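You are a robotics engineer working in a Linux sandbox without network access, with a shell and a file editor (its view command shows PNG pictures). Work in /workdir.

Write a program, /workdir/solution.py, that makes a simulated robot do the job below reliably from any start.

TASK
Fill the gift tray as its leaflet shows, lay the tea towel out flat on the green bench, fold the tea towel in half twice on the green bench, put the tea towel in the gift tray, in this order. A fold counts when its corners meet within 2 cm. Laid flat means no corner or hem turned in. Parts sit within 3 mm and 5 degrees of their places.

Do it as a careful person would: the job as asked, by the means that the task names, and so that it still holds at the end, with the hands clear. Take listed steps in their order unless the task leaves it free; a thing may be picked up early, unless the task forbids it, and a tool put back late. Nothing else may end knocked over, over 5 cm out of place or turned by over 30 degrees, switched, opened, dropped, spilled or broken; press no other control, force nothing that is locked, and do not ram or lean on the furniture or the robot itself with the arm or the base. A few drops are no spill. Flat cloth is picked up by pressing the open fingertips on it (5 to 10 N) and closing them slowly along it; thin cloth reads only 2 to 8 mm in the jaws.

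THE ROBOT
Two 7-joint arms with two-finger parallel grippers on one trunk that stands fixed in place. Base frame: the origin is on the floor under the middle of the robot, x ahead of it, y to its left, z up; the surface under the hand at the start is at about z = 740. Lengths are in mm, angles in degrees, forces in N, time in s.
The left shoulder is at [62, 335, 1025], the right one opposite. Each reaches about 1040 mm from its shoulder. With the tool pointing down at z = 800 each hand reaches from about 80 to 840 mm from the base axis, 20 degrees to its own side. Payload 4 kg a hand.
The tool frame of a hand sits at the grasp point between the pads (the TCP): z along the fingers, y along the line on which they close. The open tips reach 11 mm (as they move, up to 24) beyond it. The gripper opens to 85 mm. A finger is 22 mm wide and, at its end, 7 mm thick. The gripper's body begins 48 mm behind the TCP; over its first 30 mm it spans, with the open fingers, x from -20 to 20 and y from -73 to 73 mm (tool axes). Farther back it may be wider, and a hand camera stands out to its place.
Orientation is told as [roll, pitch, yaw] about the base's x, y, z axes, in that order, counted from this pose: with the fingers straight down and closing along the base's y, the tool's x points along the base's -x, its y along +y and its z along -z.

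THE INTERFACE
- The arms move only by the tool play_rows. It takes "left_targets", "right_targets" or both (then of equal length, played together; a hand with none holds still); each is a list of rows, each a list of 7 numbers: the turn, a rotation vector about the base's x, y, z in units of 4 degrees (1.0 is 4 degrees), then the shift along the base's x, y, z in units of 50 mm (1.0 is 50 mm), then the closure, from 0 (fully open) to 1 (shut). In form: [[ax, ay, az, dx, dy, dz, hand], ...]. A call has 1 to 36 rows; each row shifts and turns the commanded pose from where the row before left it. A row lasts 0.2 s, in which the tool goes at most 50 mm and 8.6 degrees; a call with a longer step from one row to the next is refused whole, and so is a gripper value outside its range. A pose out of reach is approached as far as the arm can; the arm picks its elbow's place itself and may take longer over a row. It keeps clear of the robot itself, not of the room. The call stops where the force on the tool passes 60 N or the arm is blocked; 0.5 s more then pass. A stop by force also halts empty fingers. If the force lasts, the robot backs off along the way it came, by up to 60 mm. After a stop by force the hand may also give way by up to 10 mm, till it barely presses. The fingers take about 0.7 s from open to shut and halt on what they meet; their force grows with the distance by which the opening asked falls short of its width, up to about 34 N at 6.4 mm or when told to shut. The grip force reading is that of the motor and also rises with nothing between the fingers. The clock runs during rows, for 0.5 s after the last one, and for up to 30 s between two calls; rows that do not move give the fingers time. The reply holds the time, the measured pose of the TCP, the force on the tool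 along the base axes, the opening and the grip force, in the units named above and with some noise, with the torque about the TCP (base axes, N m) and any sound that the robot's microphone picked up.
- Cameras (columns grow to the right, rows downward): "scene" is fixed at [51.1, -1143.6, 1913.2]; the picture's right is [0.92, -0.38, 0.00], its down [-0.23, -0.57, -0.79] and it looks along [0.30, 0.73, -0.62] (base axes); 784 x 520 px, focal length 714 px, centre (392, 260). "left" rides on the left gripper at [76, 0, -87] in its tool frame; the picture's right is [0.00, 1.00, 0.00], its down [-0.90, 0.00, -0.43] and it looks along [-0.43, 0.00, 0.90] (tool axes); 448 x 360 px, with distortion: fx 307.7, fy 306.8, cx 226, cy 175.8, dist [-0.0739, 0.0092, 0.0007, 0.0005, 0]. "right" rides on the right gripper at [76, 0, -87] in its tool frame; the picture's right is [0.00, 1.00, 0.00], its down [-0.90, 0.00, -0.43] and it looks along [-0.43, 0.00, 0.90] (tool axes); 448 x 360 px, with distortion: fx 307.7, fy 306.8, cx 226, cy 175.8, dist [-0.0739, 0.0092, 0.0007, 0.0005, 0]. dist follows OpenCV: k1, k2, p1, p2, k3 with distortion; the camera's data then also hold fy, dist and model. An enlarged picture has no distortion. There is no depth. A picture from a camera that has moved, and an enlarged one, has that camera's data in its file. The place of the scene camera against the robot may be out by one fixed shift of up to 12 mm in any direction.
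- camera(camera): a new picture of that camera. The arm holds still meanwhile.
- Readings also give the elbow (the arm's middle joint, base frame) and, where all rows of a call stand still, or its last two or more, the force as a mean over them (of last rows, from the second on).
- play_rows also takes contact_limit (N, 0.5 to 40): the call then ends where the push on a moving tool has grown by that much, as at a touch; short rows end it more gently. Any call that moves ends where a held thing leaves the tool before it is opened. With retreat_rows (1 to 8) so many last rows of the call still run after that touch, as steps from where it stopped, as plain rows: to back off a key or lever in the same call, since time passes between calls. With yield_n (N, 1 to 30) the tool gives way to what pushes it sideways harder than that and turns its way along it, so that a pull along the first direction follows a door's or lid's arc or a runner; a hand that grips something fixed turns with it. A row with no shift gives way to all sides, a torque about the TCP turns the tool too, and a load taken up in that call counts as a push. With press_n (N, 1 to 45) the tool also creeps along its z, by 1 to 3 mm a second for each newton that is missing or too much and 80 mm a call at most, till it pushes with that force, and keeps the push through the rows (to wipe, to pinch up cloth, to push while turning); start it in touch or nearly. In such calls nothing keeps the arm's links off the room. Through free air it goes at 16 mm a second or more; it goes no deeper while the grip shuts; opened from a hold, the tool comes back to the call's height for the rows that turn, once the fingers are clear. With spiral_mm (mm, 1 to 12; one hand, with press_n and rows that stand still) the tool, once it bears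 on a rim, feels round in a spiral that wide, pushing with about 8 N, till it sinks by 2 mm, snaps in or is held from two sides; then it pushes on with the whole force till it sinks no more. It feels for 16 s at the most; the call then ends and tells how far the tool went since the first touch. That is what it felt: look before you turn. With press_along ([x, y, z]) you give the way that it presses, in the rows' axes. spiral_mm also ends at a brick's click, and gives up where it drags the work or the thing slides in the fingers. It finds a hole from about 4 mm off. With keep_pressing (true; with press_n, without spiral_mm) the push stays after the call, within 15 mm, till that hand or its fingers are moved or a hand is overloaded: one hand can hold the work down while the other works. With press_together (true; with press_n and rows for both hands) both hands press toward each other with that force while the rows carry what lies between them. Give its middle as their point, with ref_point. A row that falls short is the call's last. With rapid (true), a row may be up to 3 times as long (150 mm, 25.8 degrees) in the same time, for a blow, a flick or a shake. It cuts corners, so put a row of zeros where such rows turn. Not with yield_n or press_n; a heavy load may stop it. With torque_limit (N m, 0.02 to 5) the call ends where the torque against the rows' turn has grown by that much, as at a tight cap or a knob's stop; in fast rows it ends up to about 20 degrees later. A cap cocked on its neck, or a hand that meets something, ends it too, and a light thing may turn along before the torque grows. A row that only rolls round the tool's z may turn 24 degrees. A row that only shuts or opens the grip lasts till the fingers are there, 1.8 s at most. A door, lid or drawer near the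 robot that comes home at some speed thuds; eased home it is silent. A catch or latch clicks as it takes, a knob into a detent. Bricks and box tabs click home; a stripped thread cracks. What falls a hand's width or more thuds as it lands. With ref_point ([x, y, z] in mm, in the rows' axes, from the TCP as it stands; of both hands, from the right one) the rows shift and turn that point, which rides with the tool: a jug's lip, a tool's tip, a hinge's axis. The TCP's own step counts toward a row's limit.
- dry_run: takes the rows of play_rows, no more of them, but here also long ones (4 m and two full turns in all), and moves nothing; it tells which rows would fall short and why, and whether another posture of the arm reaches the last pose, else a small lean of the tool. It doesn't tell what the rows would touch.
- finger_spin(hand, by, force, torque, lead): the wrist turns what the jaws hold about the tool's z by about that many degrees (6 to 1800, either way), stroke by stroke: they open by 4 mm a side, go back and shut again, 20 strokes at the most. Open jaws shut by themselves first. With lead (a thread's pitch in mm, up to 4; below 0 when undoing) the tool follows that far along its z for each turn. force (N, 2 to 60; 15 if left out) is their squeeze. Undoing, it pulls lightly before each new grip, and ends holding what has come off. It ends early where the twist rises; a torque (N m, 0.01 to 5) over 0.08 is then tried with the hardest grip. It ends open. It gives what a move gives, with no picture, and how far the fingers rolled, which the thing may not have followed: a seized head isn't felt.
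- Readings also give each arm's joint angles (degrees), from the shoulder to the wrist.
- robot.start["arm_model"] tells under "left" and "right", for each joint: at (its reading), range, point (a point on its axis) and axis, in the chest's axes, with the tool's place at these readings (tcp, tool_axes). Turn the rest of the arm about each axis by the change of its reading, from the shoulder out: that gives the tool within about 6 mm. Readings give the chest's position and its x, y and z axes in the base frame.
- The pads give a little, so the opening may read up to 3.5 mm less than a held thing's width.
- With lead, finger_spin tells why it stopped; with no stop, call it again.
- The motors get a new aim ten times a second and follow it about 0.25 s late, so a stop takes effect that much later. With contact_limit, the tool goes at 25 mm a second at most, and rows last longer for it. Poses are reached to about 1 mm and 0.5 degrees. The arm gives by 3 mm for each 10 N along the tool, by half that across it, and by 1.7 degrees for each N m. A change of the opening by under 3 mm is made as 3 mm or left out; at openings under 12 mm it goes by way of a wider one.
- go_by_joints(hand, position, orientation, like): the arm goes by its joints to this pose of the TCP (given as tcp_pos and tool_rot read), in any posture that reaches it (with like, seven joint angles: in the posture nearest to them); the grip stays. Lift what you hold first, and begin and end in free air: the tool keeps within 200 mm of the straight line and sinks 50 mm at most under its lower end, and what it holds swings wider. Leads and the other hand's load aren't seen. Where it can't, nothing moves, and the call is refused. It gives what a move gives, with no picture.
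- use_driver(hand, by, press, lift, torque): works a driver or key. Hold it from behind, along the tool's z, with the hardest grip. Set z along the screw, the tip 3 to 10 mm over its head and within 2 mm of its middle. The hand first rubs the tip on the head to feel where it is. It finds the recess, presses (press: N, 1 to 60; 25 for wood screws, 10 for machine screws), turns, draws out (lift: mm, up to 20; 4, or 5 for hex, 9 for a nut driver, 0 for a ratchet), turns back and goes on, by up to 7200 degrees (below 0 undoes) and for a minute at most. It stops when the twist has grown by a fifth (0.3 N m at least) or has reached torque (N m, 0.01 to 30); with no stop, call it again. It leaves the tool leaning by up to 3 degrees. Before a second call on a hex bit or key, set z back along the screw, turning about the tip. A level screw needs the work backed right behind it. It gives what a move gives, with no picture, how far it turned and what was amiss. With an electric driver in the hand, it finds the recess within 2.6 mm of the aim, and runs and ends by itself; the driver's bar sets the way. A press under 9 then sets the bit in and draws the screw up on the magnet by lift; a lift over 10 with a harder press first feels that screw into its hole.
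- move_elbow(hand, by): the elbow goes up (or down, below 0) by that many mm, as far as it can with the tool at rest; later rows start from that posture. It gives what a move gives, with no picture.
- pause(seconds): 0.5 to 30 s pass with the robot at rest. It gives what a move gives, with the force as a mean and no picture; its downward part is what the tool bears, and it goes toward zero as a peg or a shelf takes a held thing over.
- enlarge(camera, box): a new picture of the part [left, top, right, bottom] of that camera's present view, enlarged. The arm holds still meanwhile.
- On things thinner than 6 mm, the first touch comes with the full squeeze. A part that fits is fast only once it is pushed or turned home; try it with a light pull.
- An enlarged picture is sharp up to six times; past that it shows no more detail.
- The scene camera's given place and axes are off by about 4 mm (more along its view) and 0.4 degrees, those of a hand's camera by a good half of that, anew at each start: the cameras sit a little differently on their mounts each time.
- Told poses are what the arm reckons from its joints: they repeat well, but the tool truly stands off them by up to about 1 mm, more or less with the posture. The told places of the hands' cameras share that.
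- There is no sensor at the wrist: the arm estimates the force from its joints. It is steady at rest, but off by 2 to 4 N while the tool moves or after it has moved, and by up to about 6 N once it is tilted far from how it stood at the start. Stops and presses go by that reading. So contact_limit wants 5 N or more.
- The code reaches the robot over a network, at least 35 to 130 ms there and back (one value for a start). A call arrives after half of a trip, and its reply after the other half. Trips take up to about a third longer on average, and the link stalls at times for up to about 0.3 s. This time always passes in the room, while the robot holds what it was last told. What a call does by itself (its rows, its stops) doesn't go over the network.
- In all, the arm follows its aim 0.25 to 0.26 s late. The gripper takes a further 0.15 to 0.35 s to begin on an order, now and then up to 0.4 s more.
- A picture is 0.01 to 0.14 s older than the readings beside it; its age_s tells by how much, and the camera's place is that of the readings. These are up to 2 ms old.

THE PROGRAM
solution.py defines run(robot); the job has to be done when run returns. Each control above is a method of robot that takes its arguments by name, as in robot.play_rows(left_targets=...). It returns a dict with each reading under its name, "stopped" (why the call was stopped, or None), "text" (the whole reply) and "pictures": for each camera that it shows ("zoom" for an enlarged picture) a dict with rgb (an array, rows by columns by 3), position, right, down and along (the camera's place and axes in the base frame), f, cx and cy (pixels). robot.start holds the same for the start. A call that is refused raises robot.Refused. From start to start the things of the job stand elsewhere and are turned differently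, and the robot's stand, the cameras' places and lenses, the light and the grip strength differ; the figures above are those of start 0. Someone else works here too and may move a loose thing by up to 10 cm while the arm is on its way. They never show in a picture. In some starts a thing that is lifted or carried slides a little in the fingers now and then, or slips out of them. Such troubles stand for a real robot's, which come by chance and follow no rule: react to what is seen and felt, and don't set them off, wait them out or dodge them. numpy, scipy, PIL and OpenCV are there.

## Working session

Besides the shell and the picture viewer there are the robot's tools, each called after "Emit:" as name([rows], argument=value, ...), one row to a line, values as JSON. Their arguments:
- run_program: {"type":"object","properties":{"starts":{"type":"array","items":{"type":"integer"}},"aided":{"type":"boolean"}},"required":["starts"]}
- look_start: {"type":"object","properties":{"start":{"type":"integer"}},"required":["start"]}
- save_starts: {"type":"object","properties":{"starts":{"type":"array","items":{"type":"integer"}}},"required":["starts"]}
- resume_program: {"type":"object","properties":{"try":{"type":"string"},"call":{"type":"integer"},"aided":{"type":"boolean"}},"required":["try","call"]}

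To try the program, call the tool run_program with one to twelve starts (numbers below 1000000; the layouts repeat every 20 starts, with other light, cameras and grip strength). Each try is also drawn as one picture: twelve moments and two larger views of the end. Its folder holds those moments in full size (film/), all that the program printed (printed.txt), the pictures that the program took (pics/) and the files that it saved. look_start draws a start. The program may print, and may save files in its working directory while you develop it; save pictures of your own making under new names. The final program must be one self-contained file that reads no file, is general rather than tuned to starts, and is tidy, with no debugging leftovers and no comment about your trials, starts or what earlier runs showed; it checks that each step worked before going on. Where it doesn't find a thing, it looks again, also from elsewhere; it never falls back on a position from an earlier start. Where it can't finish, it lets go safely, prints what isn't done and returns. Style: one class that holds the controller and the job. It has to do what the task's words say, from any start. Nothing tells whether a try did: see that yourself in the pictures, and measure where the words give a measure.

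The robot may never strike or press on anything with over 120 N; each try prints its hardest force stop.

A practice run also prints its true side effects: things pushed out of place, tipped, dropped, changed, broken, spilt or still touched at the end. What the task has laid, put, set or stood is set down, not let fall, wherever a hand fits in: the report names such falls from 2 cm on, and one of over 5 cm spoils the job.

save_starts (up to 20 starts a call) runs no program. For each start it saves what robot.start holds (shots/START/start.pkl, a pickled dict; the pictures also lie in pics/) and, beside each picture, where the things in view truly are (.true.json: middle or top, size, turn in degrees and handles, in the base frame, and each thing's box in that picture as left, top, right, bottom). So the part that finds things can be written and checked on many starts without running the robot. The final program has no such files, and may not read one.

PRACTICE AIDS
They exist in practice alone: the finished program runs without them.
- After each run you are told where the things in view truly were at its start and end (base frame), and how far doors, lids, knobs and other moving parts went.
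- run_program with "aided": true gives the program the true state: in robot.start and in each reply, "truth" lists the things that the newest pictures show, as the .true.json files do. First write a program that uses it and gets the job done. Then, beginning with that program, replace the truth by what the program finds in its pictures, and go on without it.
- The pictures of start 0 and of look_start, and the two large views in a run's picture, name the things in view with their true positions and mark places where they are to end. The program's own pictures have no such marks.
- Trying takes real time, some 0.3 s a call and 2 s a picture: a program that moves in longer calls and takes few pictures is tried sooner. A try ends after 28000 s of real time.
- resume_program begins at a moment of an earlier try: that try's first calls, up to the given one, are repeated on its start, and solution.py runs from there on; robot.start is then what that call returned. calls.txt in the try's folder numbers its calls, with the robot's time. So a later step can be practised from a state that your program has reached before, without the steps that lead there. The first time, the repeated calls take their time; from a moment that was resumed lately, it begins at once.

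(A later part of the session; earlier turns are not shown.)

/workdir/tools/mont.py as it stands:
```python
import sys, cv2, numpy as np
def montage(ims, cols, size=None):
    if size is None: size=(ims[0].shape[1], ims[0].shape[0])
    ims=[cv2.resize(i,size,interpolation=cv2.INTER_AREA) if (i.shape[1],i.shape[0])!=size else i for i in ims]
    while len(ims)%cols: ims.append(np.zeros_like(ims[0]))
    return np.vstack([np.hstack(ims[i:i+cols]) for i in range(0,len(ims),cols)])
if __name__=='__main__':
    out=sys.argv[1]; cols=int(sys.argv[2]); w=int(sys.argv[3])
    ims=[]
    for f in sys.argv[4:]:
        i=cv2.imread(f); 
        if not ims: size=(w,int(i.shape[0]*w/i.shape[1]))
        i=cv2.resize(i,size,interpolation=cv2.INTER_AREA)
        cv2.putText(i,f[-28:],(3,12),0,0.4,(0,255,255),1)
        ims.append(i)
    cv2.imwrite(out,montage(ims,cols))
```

View /workdir/view/a.png

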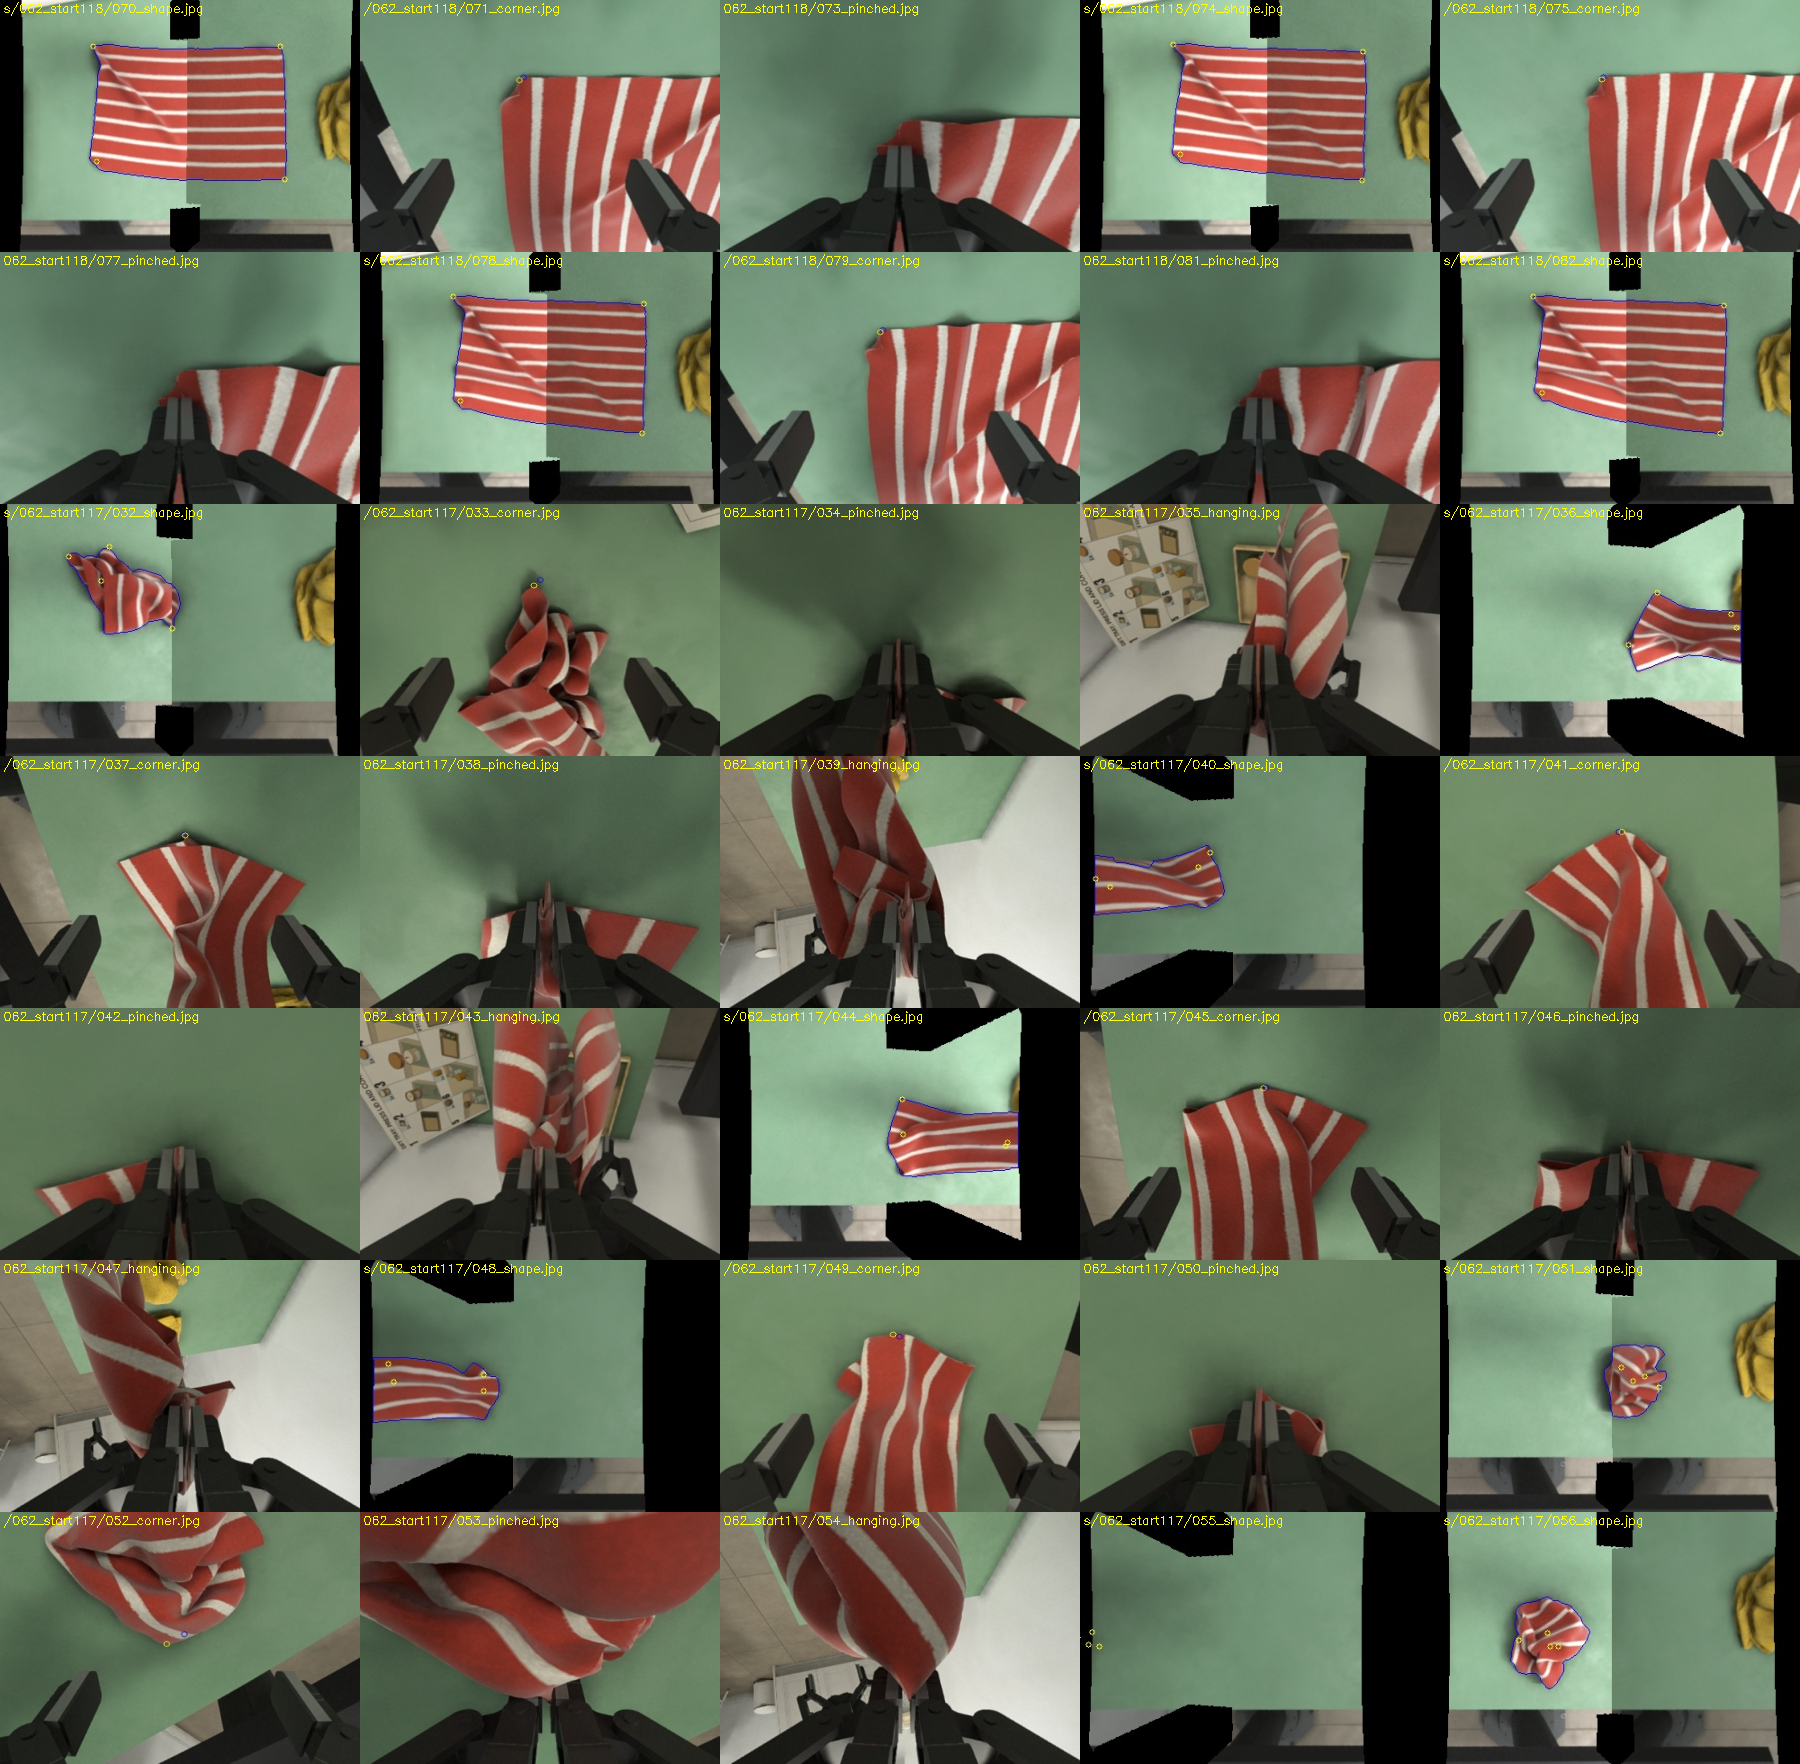

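```bash
cd /workdir && cat dev/40_room.py; sed -n 140,289p dev/30_see.py; grep -n -A14 'R pinched 35[0-9]' runs/062_start122/log.txt | cut -c1-200 | tail -18
```

```text
    # ------------------------------------------------------------------ keeping clear

    def outline(self, opening):
        """Points on the outside of a hand, its wrist and the part that it carries, in the tool frame."""
        half, tip = opening / 2, self.tip_length(opening)
        points = [[x, side * y, z] for side in (-1, 1) for x, y, z in (
            (11, half, tip), (-11, half, tip), (11, half + 8, tip), (-11, half + 8, tip), (0, half + 14, tip - 6),
            (17, half + 33, tip - 42), (-17, half + 33, tip - 42), (17, 70, -62), (-17, 70, -62), (0, 75, -90),
            (20, 12, -48), (-20, 12, -48), (-56, 20, -82), (-56, 20, -120), (68, 16, -94), (93, 16, -82),
            (101, 16, -103), (83, 48, -140))]
        for back, radius in ((105, 40), (200, 40), (310, 52)):
            points += [[*(radius * self.direction(angle)), -back] for angle in range(0, 360, 45)]
        return np.vstack([points, self.load])

    def obstacles(self, near, skip=(), towel=True):
        """What stands around a place, as columns (x, y, top)."""
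        heights = np.maximum(self.heights, BENCH + self.heap) if towel else self.heights.copy()
        for name, top in self.places.items():
            if name not in skip:
                inside = np.linalg.norm(self.grid - top[:2], axis=-1) < PARTS[name].radius + 2
                heights[inside] = np.maximum(heights[inside], top[2])
        grid, heights = self.grid[::2, ::2], ndimage.maximum_filter(heights, 2)[::2, ::2]
        keep = (heights > BENCH + 1) & (np.linalg.norm(grid - near[:2], axis=-1) < 230)
        return np.vstack([np.column_stack([grid[keep], heights[keep]]), [near[0], near[1], 0.0]]).astype(np.float32)

    def clearance(self, columns, position, attitude, opening):
        points = (position + self.outline(opening) @ self.axes_of(attitude).T).astype(np.float32)
        gaps = points[:, None] - columns[columns[:, 2] > points[:, 2].min() - 40]
        gaps[..., 2] = np.maximum(gaps[..., 2], 0.0)
        return float(np.sqrt((gaps ** 2).sum(axis=-1).min(initial=1600.0)))

    def best_attitude(self, hand, point, reach, opening, tilts, skip=(), prefer=90.0):
        """The (merit, attitude) that leaves most room when the spot at reach along the fingers is at the point."""
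        columns, options = self.obstacles(point, skip), [(-np.inf, None)]
        for tilt in tilts:
            for yaw in range(0, 360, 10):
                attitude = np.array([yaw, tilt, 0.0])
                position = point - reach * self.axes_of(attitude)[:, 2]
                if self.reaches(hand, position, attitude) and self.reaches(hand, position + 100 * UP, attitude):
                    room = min(self.clearance(columns, position, attitude, opening), 14.0)
                    options.append((room - 0.02 * abs(self.wrap(yaw - prefer)) - 0.2 * abs(tilt), attitude))
        return max(options, key=lambda option: option[0])

    def rise(self, height=930.0):
        """Lifts whichever hands are lower than this, straight up."""
        low = {hand: (self.at(self.position(hand), height), None) for hand in HANDS if self.position(hand)[2] < height - 5}
        if low:
            self.move(low)

    def raise_elbow(self):
        """Keeps the left elbow from sinking outward to the wall."""
        if self.state["left_joint angles"][2] < -8.0:
            self.call("move_elbow", hand="left", by=120)

    def travel(self, hand, position, attitude, still=0, skip=()):
        """Goes up, across and down to a pose, by way of the bench's middle where the straight way is tight."""
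        here, now = self.position(hand), self.attitude(hand)
        turn = np.array([self.yaw_change(hand, position, attitude[0]), attitude[1] - now[1], attitude[2] - now[2]])
        routes = []
        for lift in (0.0, 20.0, 40.0, 70.0, 110.0):
            level = max(here[2], position[2]) + lift
            start, end = (self.at(here, level), now), (self.at(position, level), now + turn)
            middle = self.at(np.clip((here[:2] + position[:2]) / 2, (400, -200), (480, 220)), level)
            routes += [[start, end], [start, (middle, now), (middle, now + turn), end]]
        rooms = []
        for route in routes:
            rooms.append(min(self.room_along(hand, first, second, skip) for first, second in zip(route, route[1:])))
            if rooms[-1] > 8.0:
                break
        self.note('travel', hand, position, attitude, np.array(rooms))  #DBG
        stops = [*routes[int(np.argmax(np.array(rooms) - 0.3 * np.arange(len(rooms))))], (position, attitude)]
        stops = [stop for stop, before in zip(stops, [(here, now)] + stops)
                 if np.linalg.norm(stop[0] - before[0]) + np.abs(self.wrap(stop[1] - before[1])).sum() > 0.5] or stops[-1:]
        for number, stop in enumerate(stops, 1):
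            reply = self.go(hand, *stop, still=still if number == len(stops) else 0)
            if reply["stopped"]:
                return False
        return True

    def room_along(self, hand, first, second, skip):
        count = 2 + int(np.linalg.norm(second[0] - first[0]) / 40 + abs(second[1][0] - first[1][0]) / 20)
        room = np.inf
        for part in np.linspace(0.0, 1.0, count):
            position, attitude = (a + part * (b - a) for a, b in zip(first, second))
            wrist = np.linalg.norm(position - WRIST * self.axes_of(attitude)[:, 2] - SHOULDER[hand])
            room = min(room, wrist - 245.0, self.clearance(self.obstacles(position, skip), position, attitude, self.opening(hand)))
        return room
            out = np.maximum(np.abs(along), np.abs(across))
            model = np.select([out > TRAY_HALF + 12, out > TRAY_HALF, out > TRAY_HALF - 8, along > INSERT_EDGE],
                              [0.0, -2.0, np.where(along > INSERT_EDGE, 6.0, 2.0), -0.6], 0.2).astype(np.float32)
            scores = cv2.filter2D(image[::scale, ::scale], -1, model, borderType=cv2.BORDER_CONSTANT) / np.abs(model).sum()
            best = np.unravel_index(np.argmax(scores), scores.shape)
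            return scores[best], (*self.grid[::scale, ::scale][best], angle)

        angles = np.arange(0.0, 360.0, 4.0) if self.tray is None else self.tray[2] + np.arange(-24.0, 25.0, 4.0)
        rough = max(match(angle, 2) for angle in angles)[1][2]
        score, tray = max(match(angle, 1) for angle in np.arange(rough - 4.0, rough + 4.1, 0.5))
        self.note('tray', round(score, 2), np.array(tray))  #DBG
        return np.array(tray) if score > 0.45 else None

    def spot_part(self, name, pictures, base=BENCH):
        """Where a round patch of the part's tint and size stands clear of its surroundings."""
        part, found = PARTS[name], []
        inner = self.disc(part.spot[0]).astype(np.float32)
        outer = self.disc(part.radius + 13).astype(np.float32)
        hole = self.disc(part.radius + 5)
        outer -= np.pad(hole, (len(outer) - len(hole)) // 2)
        for picture in pictures:
            tints, seen = self.from_above([picture], base + part.height - part.spot[1])
            like = self.likeness(tints, part.tint, 0.45 if name == "jar" else 0.16) * seen
            if name == "jar":
                like *= np.clip((tints[..., 0] - 0.3) / 0.25, 0.0, 1.0) * (tints[..., 1] > -0.08)
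            around = 1.5 * like + 0.5 * (seen & ~self.is_green(tints))
            scores = cv2.filter2D(like, -1, inner / inner.sum()) - cv2.filter2D(around.astype(np.float32), -1, outer / outer.sum())
            scores[self.heights > BENCH + 45] = -1.0
            for other, place in self.places.items():
                if other != name and other in self.placed:
                    scores[np.linalg.norm(self.grid - place[:2], axis=-1) < 20] = -1.0
            best = np.unravel_index(np.argmax(scores), scores.shape)
            found.append((scores[best], *self.grid[best]))
        score, *place = max(found)
        self.note('spot', name, np.round(np.array(found), 2).tolist())  #DBG
        return self.at(place, base + part.height) if score > 0.3 else None

    def fit_rings(self, picture, rings, guess, reach, ways=None, normal=UP):
        """Fits circles about one axis to the edges in a picture.

        Their middle is sought within reach of the guess along two ways (level ones if left out).
        Gives the middle and the share of the circles that lies on an edge.
        """
        image = cv2.GaussianBlur(picture["rgb"].astype(np.float32), (0, 0), 1.0)
        first = self.unit(np.cross([0.0, 1.0, 0.0], normal))
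        plane = np.array([first, np.cross(normal, first)])
        ways = plane if ways is None else np.asarray(ways)
        spokes = self.direction(np.arange(0, 360, 4)).T @ plane
        outline = np.concatenate([radius * spokes - below * normal for radius, below in rings])
        spokes = np.tile(spokes, (len(rings), 1))

        def edges(middles, width):
            """The contrast across each arc of 20 degrees; clutter cancels out along an arc."""
            points = middles[:, None] + outline
            outside, free = self.sample(picture, points + width * spokes, image, "free")
            inside, = self.sample(picture, points - width * spokes, image)
            step = (outside - inside) / (np.linalg.norm(outside + inside, axis=-1, keepdims=True) + 60.0)
            step = np.clip(step, -0.06, 0.06).reshape(len(middles), -1, 5, 3)
            contrast = np.maximum(np.linalg.norm(step.mean(axis=2), axis=-1) - 0.5 * np.linalg.norm(step.std(axis=2), axis=-1), 0.0)
            return np.where(free.reshape(step.shape[:3]).min(axis=2) > 0.99, contrast, np.nan)

        def score(middles, width):
            contrast = np.nan_to_num(edges(middles, width), nan=0.006)
            return (contrast / (contrast + 0.02)).mean(axis=1)

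        steps = np.arange(-reach, reach + 0.1, 0.5)
        middles = guess + np.stack(np.meshgrid(steps, steps), -1).reshape(-1, 2) @ ways
        scores = np.concatenate([score(chunk, 0.5) for chunk in np.array_split(middles, 1 + len(middles) // 1000)])
        middle = middles[np.argmax(scores)]
        best = optimize.minimize(lambda v: -score((middle + v @ ways)[None], 0.3)[0], np.zeros(2), method="Nelder-Mead",
                                 options={"initial_simplex": 0.3 * np.eye(3, 2, -1), "xatol": 0.02})
        middle = middle + best.x @ ways
        contrast = edges(middle[None], 0.5)[0].reshape(len(rings), -1)
        visible = ~np.isnan(contrast).any(axis=0)
        share = (contrast[:, visible].max(axis=0) > 0.012).sum() / max(visible.sum(), 0.6 * visible.size)
        self.debug_rings(picture, middle + outline, share, -best.fun, (rings, guess, reach, ways, normal))  #DBG
        return middle, share

    def take_posture(self):
        """Brings both arms over the bench with the elbows upright, clear of the wall."""
        self.set_opening(HANDS, FULL_OPENING)
        self.rise(1000.0)
        self.move({hand: home[:2] for hand, home in HOME.items()})
        for hand, (position, attitude, joints) in HOME.items():
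            if abs(self.state[hand + "_joint angles"][2] - joints[2]) > 12.0:
                with contextlib.suppress(self.robot.Refused):
                    self.call("go_by_joints", hand=hand, position=list(position), orientation=list(attitude[::-1]), like=list(joints))

    def survey(self):
        """Looks over the bench with both hands and maps what stands on it."""
        self.take_posture()
        pictures = []
        for left, right in ((240, -170), (90, -370), (-60, -420)):
            self.move({"left": ((450, left, 1110), (90, 0, 0)), "right": ((470, right, 1110), (-90, 0, 0))}, still=2)
            pictures += [self.picture(hand) for hand in HANDS]
        if self.heights is None:
            for hand in HANDS:
                self.calibrate(hand, [picture for picture in pictures if picture["hand"] == hand])
            pictures = [self.develop(picture, picture["hand"], picture["tcp"], picture["opening"]) for picture in pictures]
        self.map_bench(pictures)
        self.dump('survey', ([{k: v for k, v in p.items() if k not in ('tint', 'free')} for p in pictures], self.truth))  #DBG
        return pictures

    def map_bench(self, pictures):
        """Finds the bench's edges and the tray, and bounds the heights of the other large things."""
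        tints, seen = self.from_above(pictures, BENCH)
        green = self.is_green(tints) & seen
        bench = self.largest(cv2.morphologyEx(green.astype(np.uint8), cv2.MORPH_OPEN, self.disc(3)))
        self.front = self.grid[np.argmax(bench.sum(axis=1) > 100), 0, 0] + 8.0
        wall = self.grid[0, np.flatnonzero(bench.sum(axis=0) > 8)[-1], 1] + 2.0
        tray = self.find_tray(pictures)
        self.tray = self.tray if tray is None else tray
        things = seen & ~green & (self.grid[..., 0] > self.front + 6) & (self.grid[..., 1] < wall - 14)
        in_tray = np.zeros(MAP_SHAPE, bool)
        if self.tray is not None:
            out = np.abs(self.in_tray_frame(self.grid)).max(axis=-1)
            things &= out > TRAY_HALF + 18
            in_tray = out < TRAY_HALF + 2
            wall = max(wall, self.grid[in_tray][:, 1].max())
        towel = self.towel_mask(tints, seen)
        large = cv2.morphologyEx((things & ~towel).astype(np.uint8), cv2.MORPH_CLOSE, self.disc(4))
        large = cv2.morphologyEx(ndimage.binary_fill_holes(large).astype(np.uint8), cv2.MORPH_OPEN, self.disc(36))
        large = cv2.dilate(large, self.disc(16)) & things
        large = ndimage.binary_fill_holes(cv2.morphologyEx(large, cv2.MORPH_CLOSE, self.disc(4)))
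        shirts = self.likeness(tints, PARTS["votive"].tint, 0.4) > 0.3
        self.heights = np.full(MAP_SHAPE, BENCH)
        labels, count = ndimage.label(large)
        for label in range(1, count + 1):
            thing = labels == label
            hidden = thing | ~seen
            top = 130.0 if shirts[thing].mean() > 0.5 else 270.0
            self.heights[thing] += np.minimum(20.0 + 2.0 * CELL * ndimage.distance_transform_edt(hidden), top)[thing]
        if self.tray is not None:
            self.heights[in_tray] = BENCH + TRAY_HEIGHT
            self.heights[out < TRAY_HALF - 12] = BENCH + INSERT_TOP
            self.heights[(out < TRAY_HALF - 12) & (self.in_tray_frame(self.grid)[..., 0] < INSERT_EDGE - 4)] = BENCH + TRAY_FLOOR
        self.heights[self.grid[..., 1] > wall] = 2000.0
        self.heap = np.minimum(2.0 * CELL * ndimage.distance_transform_edt(towel), 100.0) + 15.0 * towel
        self.note('front', self.front, 'wall', wall)  #DBG

    def towel_mask(self, tints, seen, cell=CELL, least=2000.0):
        """The towel: the largest red patch, with the white stripes between."""
        red = self.is_red(tints) & seen
        near = cv2.dilate(red.astype(np.uint8), self.disc(13, cell)) > 0
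        cloth = near & seen & (tints[..., 0] + tints[..., 1] > 0.24) & (tints[..., 1] > -0.06) | red
        cloth = cv2.morphologyEx(cloth.astype(np.uint8), cv2.MORPH_CLOSE, self.disc(2, cell))
        labels, count = ndimage.label(cloth)
        reds = np.bincount(labels[red], minlength=count + 1)
        reds[0] = 0
        return (labels == np.argmax(reds)) & (reds.max() * cell ** 2 > least)
494:# R pinched 353 [0.0] [[432, 65, 852]] TRUE [[439,152,741],[422,190,751],[428,164,981],[458,170,778]] open 0.12 top 1031 d [43,205,45,232,241,49]
495-# R TROUBLE 353 the towel is not in the fingers
496-[354 t565]  L p[430.6 161.7 1024.4] a[-90 0 0] F[1.3 2.1 1.3] o3.6 g10.9 j3=72 j7=-87 ey=153 left hand out of reach, approached as far as the arm can: row 1 (row 1: the arm would meet the other ar
497-[355 t567]  L p[431.5 159.8 904.7] a[-90 -1 0] F[-1.9 0.2 1.9] o3.6 g11.2 j3=64 j7=-78 ey=114 stops so far: 4 | stopped in row 6 (left hand): the arm was blocked (hand on the other arm); the comma
498-[356 t569]  L p[431.6 160.0 905.7] a[-90 0 0] F[-0.9 -0.1 1.2] o40.0 g0.1 j3=64 j7=-78 ey=114 stops so far: 4
499-[357 t570]  R p[431.0 62.7 874.6] a[72 2 0] F[0.2 0.0 -9.1] o0.0 g32.3 j3=-34 j7=-175 ey=-192 right hand out of reach, approached as far as the arm can: row 1 (row 1: the arm would meet the other 
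500-[358 t570]  R p[431.2 63.1 874.9] a[72 2 0] F[0.2 0.0 -9.4] o0.0 g31.7 j3=-34 j7=-175 ey=-192 right hand out of reach, approached as far as the arm can: row 1 (row 1: the arm would meet the other 
501-[359 t574]  L p[449.4 55.8 1116.6] a[-90 9 0] F[-1.2 1.1 -1.1] o85.3 g0.1 j3=69 j7=-103 ey=92 R p[449.5 -325.2 1123.3] a[90 7 0] F[-0.9 -0.1 -1.0] o84.8 g0.0 j3=-23 j7=-101 ey=-353 stops so far: 4
502-# saved 078_shape
503-# R view TRUE [[458,150,741],[397,188,741],[384,150,805],[458,170,741]] open 0.15 top 851 d [72,100,20,76,98,64]
504-# R STATE 361 574 folds -1 ['trouble', 'diagonal', 'trouble']
505-[362 t579]  L p[420.5 289.0 1099.9] a[-90 0 0] F[-0.4 0.8 0.2] o85.3 g0.0 j3=76 j7=-79 ey=239 stops so far: 4
506-[363 t582]  R p[476.3 182.0 973.5] a[-158 12 0] F[-0.5 -2.0 -0.5] o84.8 g0.0 j3=-45 j7=-51 ey=-141 stops so far: 4
507-[364 t584]  R p[476.4 181.4 866.8] a[-159 12 0] F[-0.7 -1.5 0.0] o84.8 g0.0 j3=-43 j7=-58 ey=-135 stops so far: 4
508-# saved 079_corner
```

```bash
cd /workdir && python3 tools/mont.py view/a.png 4 400 runs/062_start120/{042,072,094,104,114,132,142}_shape.jpg runs/062_start123/{061,071,081,133}_shape.jpg runs/062_start112/{057,067}_shape.jpg runs/062_start115/091_shape.jpg runs/062_start122/110_shape.jpg runs/062_start116/123_shape.jpg; grep -e 'hem?' -e STATE runs/062_start120/log.txt | tail -22; grep -e 'hem?' -e STATE runs/062_start123/log.txt | head -12; for s in 115 116; do grep -B7 'TROUBLE' runs/062_start$s/log.txt | cut -c1-420 | head -9; done
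```

```text
# hem? [322. -46.] [ 552. -388.] 412 0.96 0.95 24 275
# hem? [322. -46.] [ 566. -376.] 410 0.92 0.89 41 274
# R STATE 363 554 folds 0 ['fold', 'diagonal', 'hem']
# R STATE 389 618 folds -1 ['diagonal', 'hem', 'fold']
# R STATE 430 697 folds -1 ['hem', 'fold', 'diagonal']
# hem? [332. -32.] [ 564. -386.] 423 0.91 0.38 11 280
# R STATE 472 786 folds -1 ['fold', 'diagonal', 'diagonal']
# hem? [586.  98.] [ 564. -332.] 431 0.93 0.63 91 232
# hem? [348. -10.] [ 546. -382.] 421 0.94 0.39 7 273
# hem? [348. -10.] [ 564. -332.] 388 0.88 0.45 60 268
# hem? [604.  88.] [ 564. -332.] 422 0.78 0.62 55 246
# R STATE 513 868 folds -1 ['diagonal', 'diagonal', 'diagonal']
# hem? [570.  98.] [ 568. -318.] 416 0.91 0.62 71 227
# hem? [548.  96.] [ 568. -318.] 414 0.97 0.61 96 212
# hem? [342. -22.] [ 550. -390.] 423 0.95 0.38 4 258
# R STATE 597 1032 folds -1 ['diagonal', 'diagonal', 'diagonal']
# hem? [572.  86.] [ 572. -322.] 408 0.89 0.61 90 246
# hem? [488.  56.] [ 554. -376.] 437 0.89 0.57 77 176
# hem? [488.  56.] [ 572. -322.] 387 1.0 0.52 147 181
# hem? [326. -44.] [ 554. -376.] 403 0.98 0.33 13 280
# hem? [580.  70.] [ 554. -376.] 447 0.84 0.63 10 247
# hem? [580.  70.] [ 572. -322.] 392 0.83 0.61 80 252
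# R STATE 159 180 folds -1 []
# R STATE 253 378 folds -1 ['diagonal', 'trouble']
# R STATE 294 452 folds -1 ['diagonal', 'trouble', 'diagonal']
# hem? [570. 140.] [ 584. -272.] 412 0.95 0.55 42 229
# hem? [570. 140.] [ 352. -188.] 394 0.87 0.28 52 270
# hem? [570. 140.] [ 360. -212.] 410 0.85 0.27 61 249
# hem? [540. 124.] [ 584. -272.] 398 0.98 0.62 116 223
# hem? [540. 124.] [ 360. -212.] 381 0.95 0.3 135 248
# R STATE 335 522 folds -1 ['trouble', 'diagonal', 'diagonal']
# hem? [556. 146.] [ 338. -184.] 396 0.94 0.29 57 261
# hem? [556. 146.] [ 346. -214.] 417 0.93 0.27 57 237
# hem? [556. 146.] [ 558. -280.] 426 0.95 0.59 49 220
# R pinched 329 [1.5, 2.4] [[350, 49, 741], [373, -336, 741]] TRUE [[374,-356,754],[567,-341,743],[549,84,761],[349,70,743]] open 0.8 top 761 d [194,201,427,426,474,465]
[330 t446]  L p[350.4 42.2 919.2] a[-87 0 0] F[0.6 -1.7 -1.1] o1.5 g10.8 j3=74 j7=-98 ey=69 R p[372.4 -329.4 920.6] a[93 0 0] F[-1.3 1.6 -1.4] o2.4 g26.5 j3=19 j7=-82 ey=-312 
[331 t448]  L p[419.1 51.6 1090.6] a[-90 0 0] F[0.3 -2.0 -1.2] o1.2 g10.7 j3=76 j7=-99 ey=107 R p[420.6 -321.0 1089.9] a[90 0 0] F[-0.4 0.4 -1.5] o2.4 g26.9 j3=20 j7=-89 ey=-320 
[332 t449] {'contact_limit': 6} L p[420.4 57.8 1090.0] a[-90 0 0] F[0.5 -2.7 -0.3] o1.2 g10.3 j3=76 j7=-99 ey=111 R p[419.3 -327.8 1090.2] a[90 0 0] F[0.0 0.9 -0.9] o2.4 g26.4 j3=20 j7=-88 ey=-321 
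# saved 076_stretched
# R stretched 386 333 [1.2, 2.4] [[420, 58, 1066], [419, -328, 1066]] TRUE [[419,-347,1079],[417,-362,816],[415,57,771],[420,79,1067]] open 0.11 top 1082 d [263,297,426,421,508,507]
[334 t452]  L p[206.3 57.6 1058.0] a[-90 0 -25] F[-0.3 -2.5 0.7] o0.9 g9.4 j3=76 j7=-107 ey=154 R p[207.2 -328.0 1057.6] a[90 0 25] F[-0.1 1.6 0.2] o2.4 g27.0 j3=17 j7=-92 ey=-342 
# R TROUBLE 334 the towel is not in the fingers
# R pinched 326 [2.0, 14.0] [[349, -50, 741], [551, -356, 742]] TRUE [[550,122,741],[340,-35,755],[565,-375,751],[380,-243,751]] open 0.58 top 763 d [263,227,403,408,497,212]
[327 t484]  L p[353.7 -53.6 920.2] a[123 0 0] F[-1.3 -1.0 1.3] o2.0 g20.9 j3=40 j7=26 ey=98 R p[545.6 -349.5 920.6] a[123 0 0] F[0.9 0.7 -0.3] o13.7 g19.6 j3=-20 j7=-65 ey=-393 
[328 t486]  L p[419.7 41.4 1090.3] a[89 0 0] F[-0.9 -1.0 -0.3] o2.0 g20.9 j3=38 j7=64 ey=187 R p[420.2 -311.3 1089.7] a[90 0 0] F[0.2 -1.6 0.9] o13.7 g20.7 j3=-16 j7=-95 ey=-346 
[329 t487] {'contact_limit': 6} L p[420.1 57.6 1090.0] a[89 0 0] F[-2.5 -0.3 0.4] o2.0 g21.3 j3=38 j7=66 ey=197 R p[419.9 -328.0 1090.4] a[90 0 0] F[2.1 0.3 0.9] o13.7 g20.3 j3=-15 j7=-92 ey=-346 
# saved 074_stretched
# R stretched 386 330 [2.0, 13.7] [[420, 58, 1066], [420, -328, 1066]] TRUE [[435,78,788],[421,75,1079],[413,-359,1075],[417,-347,793]] open 0.07 top 1081 d [291,282,425,434,523,510]
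[331 t489]  L p[317.4 58.1 1069.8] a[89 0 15] F[-1.3 0.0 1.6] o2.0 g20.6 j3=34 j7=63 ey=211 R p[318.2 -328.6 1070.5] a[90 0 15] F[-0.6 0.8 2.2] o0.0 g20.8 j3=-14 j7=-92 ey=-343 stopped in row 6 (right hand): the held thing left the tool; the commanded pose is now the measured one
# R TROUBLE 331 the towel is not in the fingers
--
```

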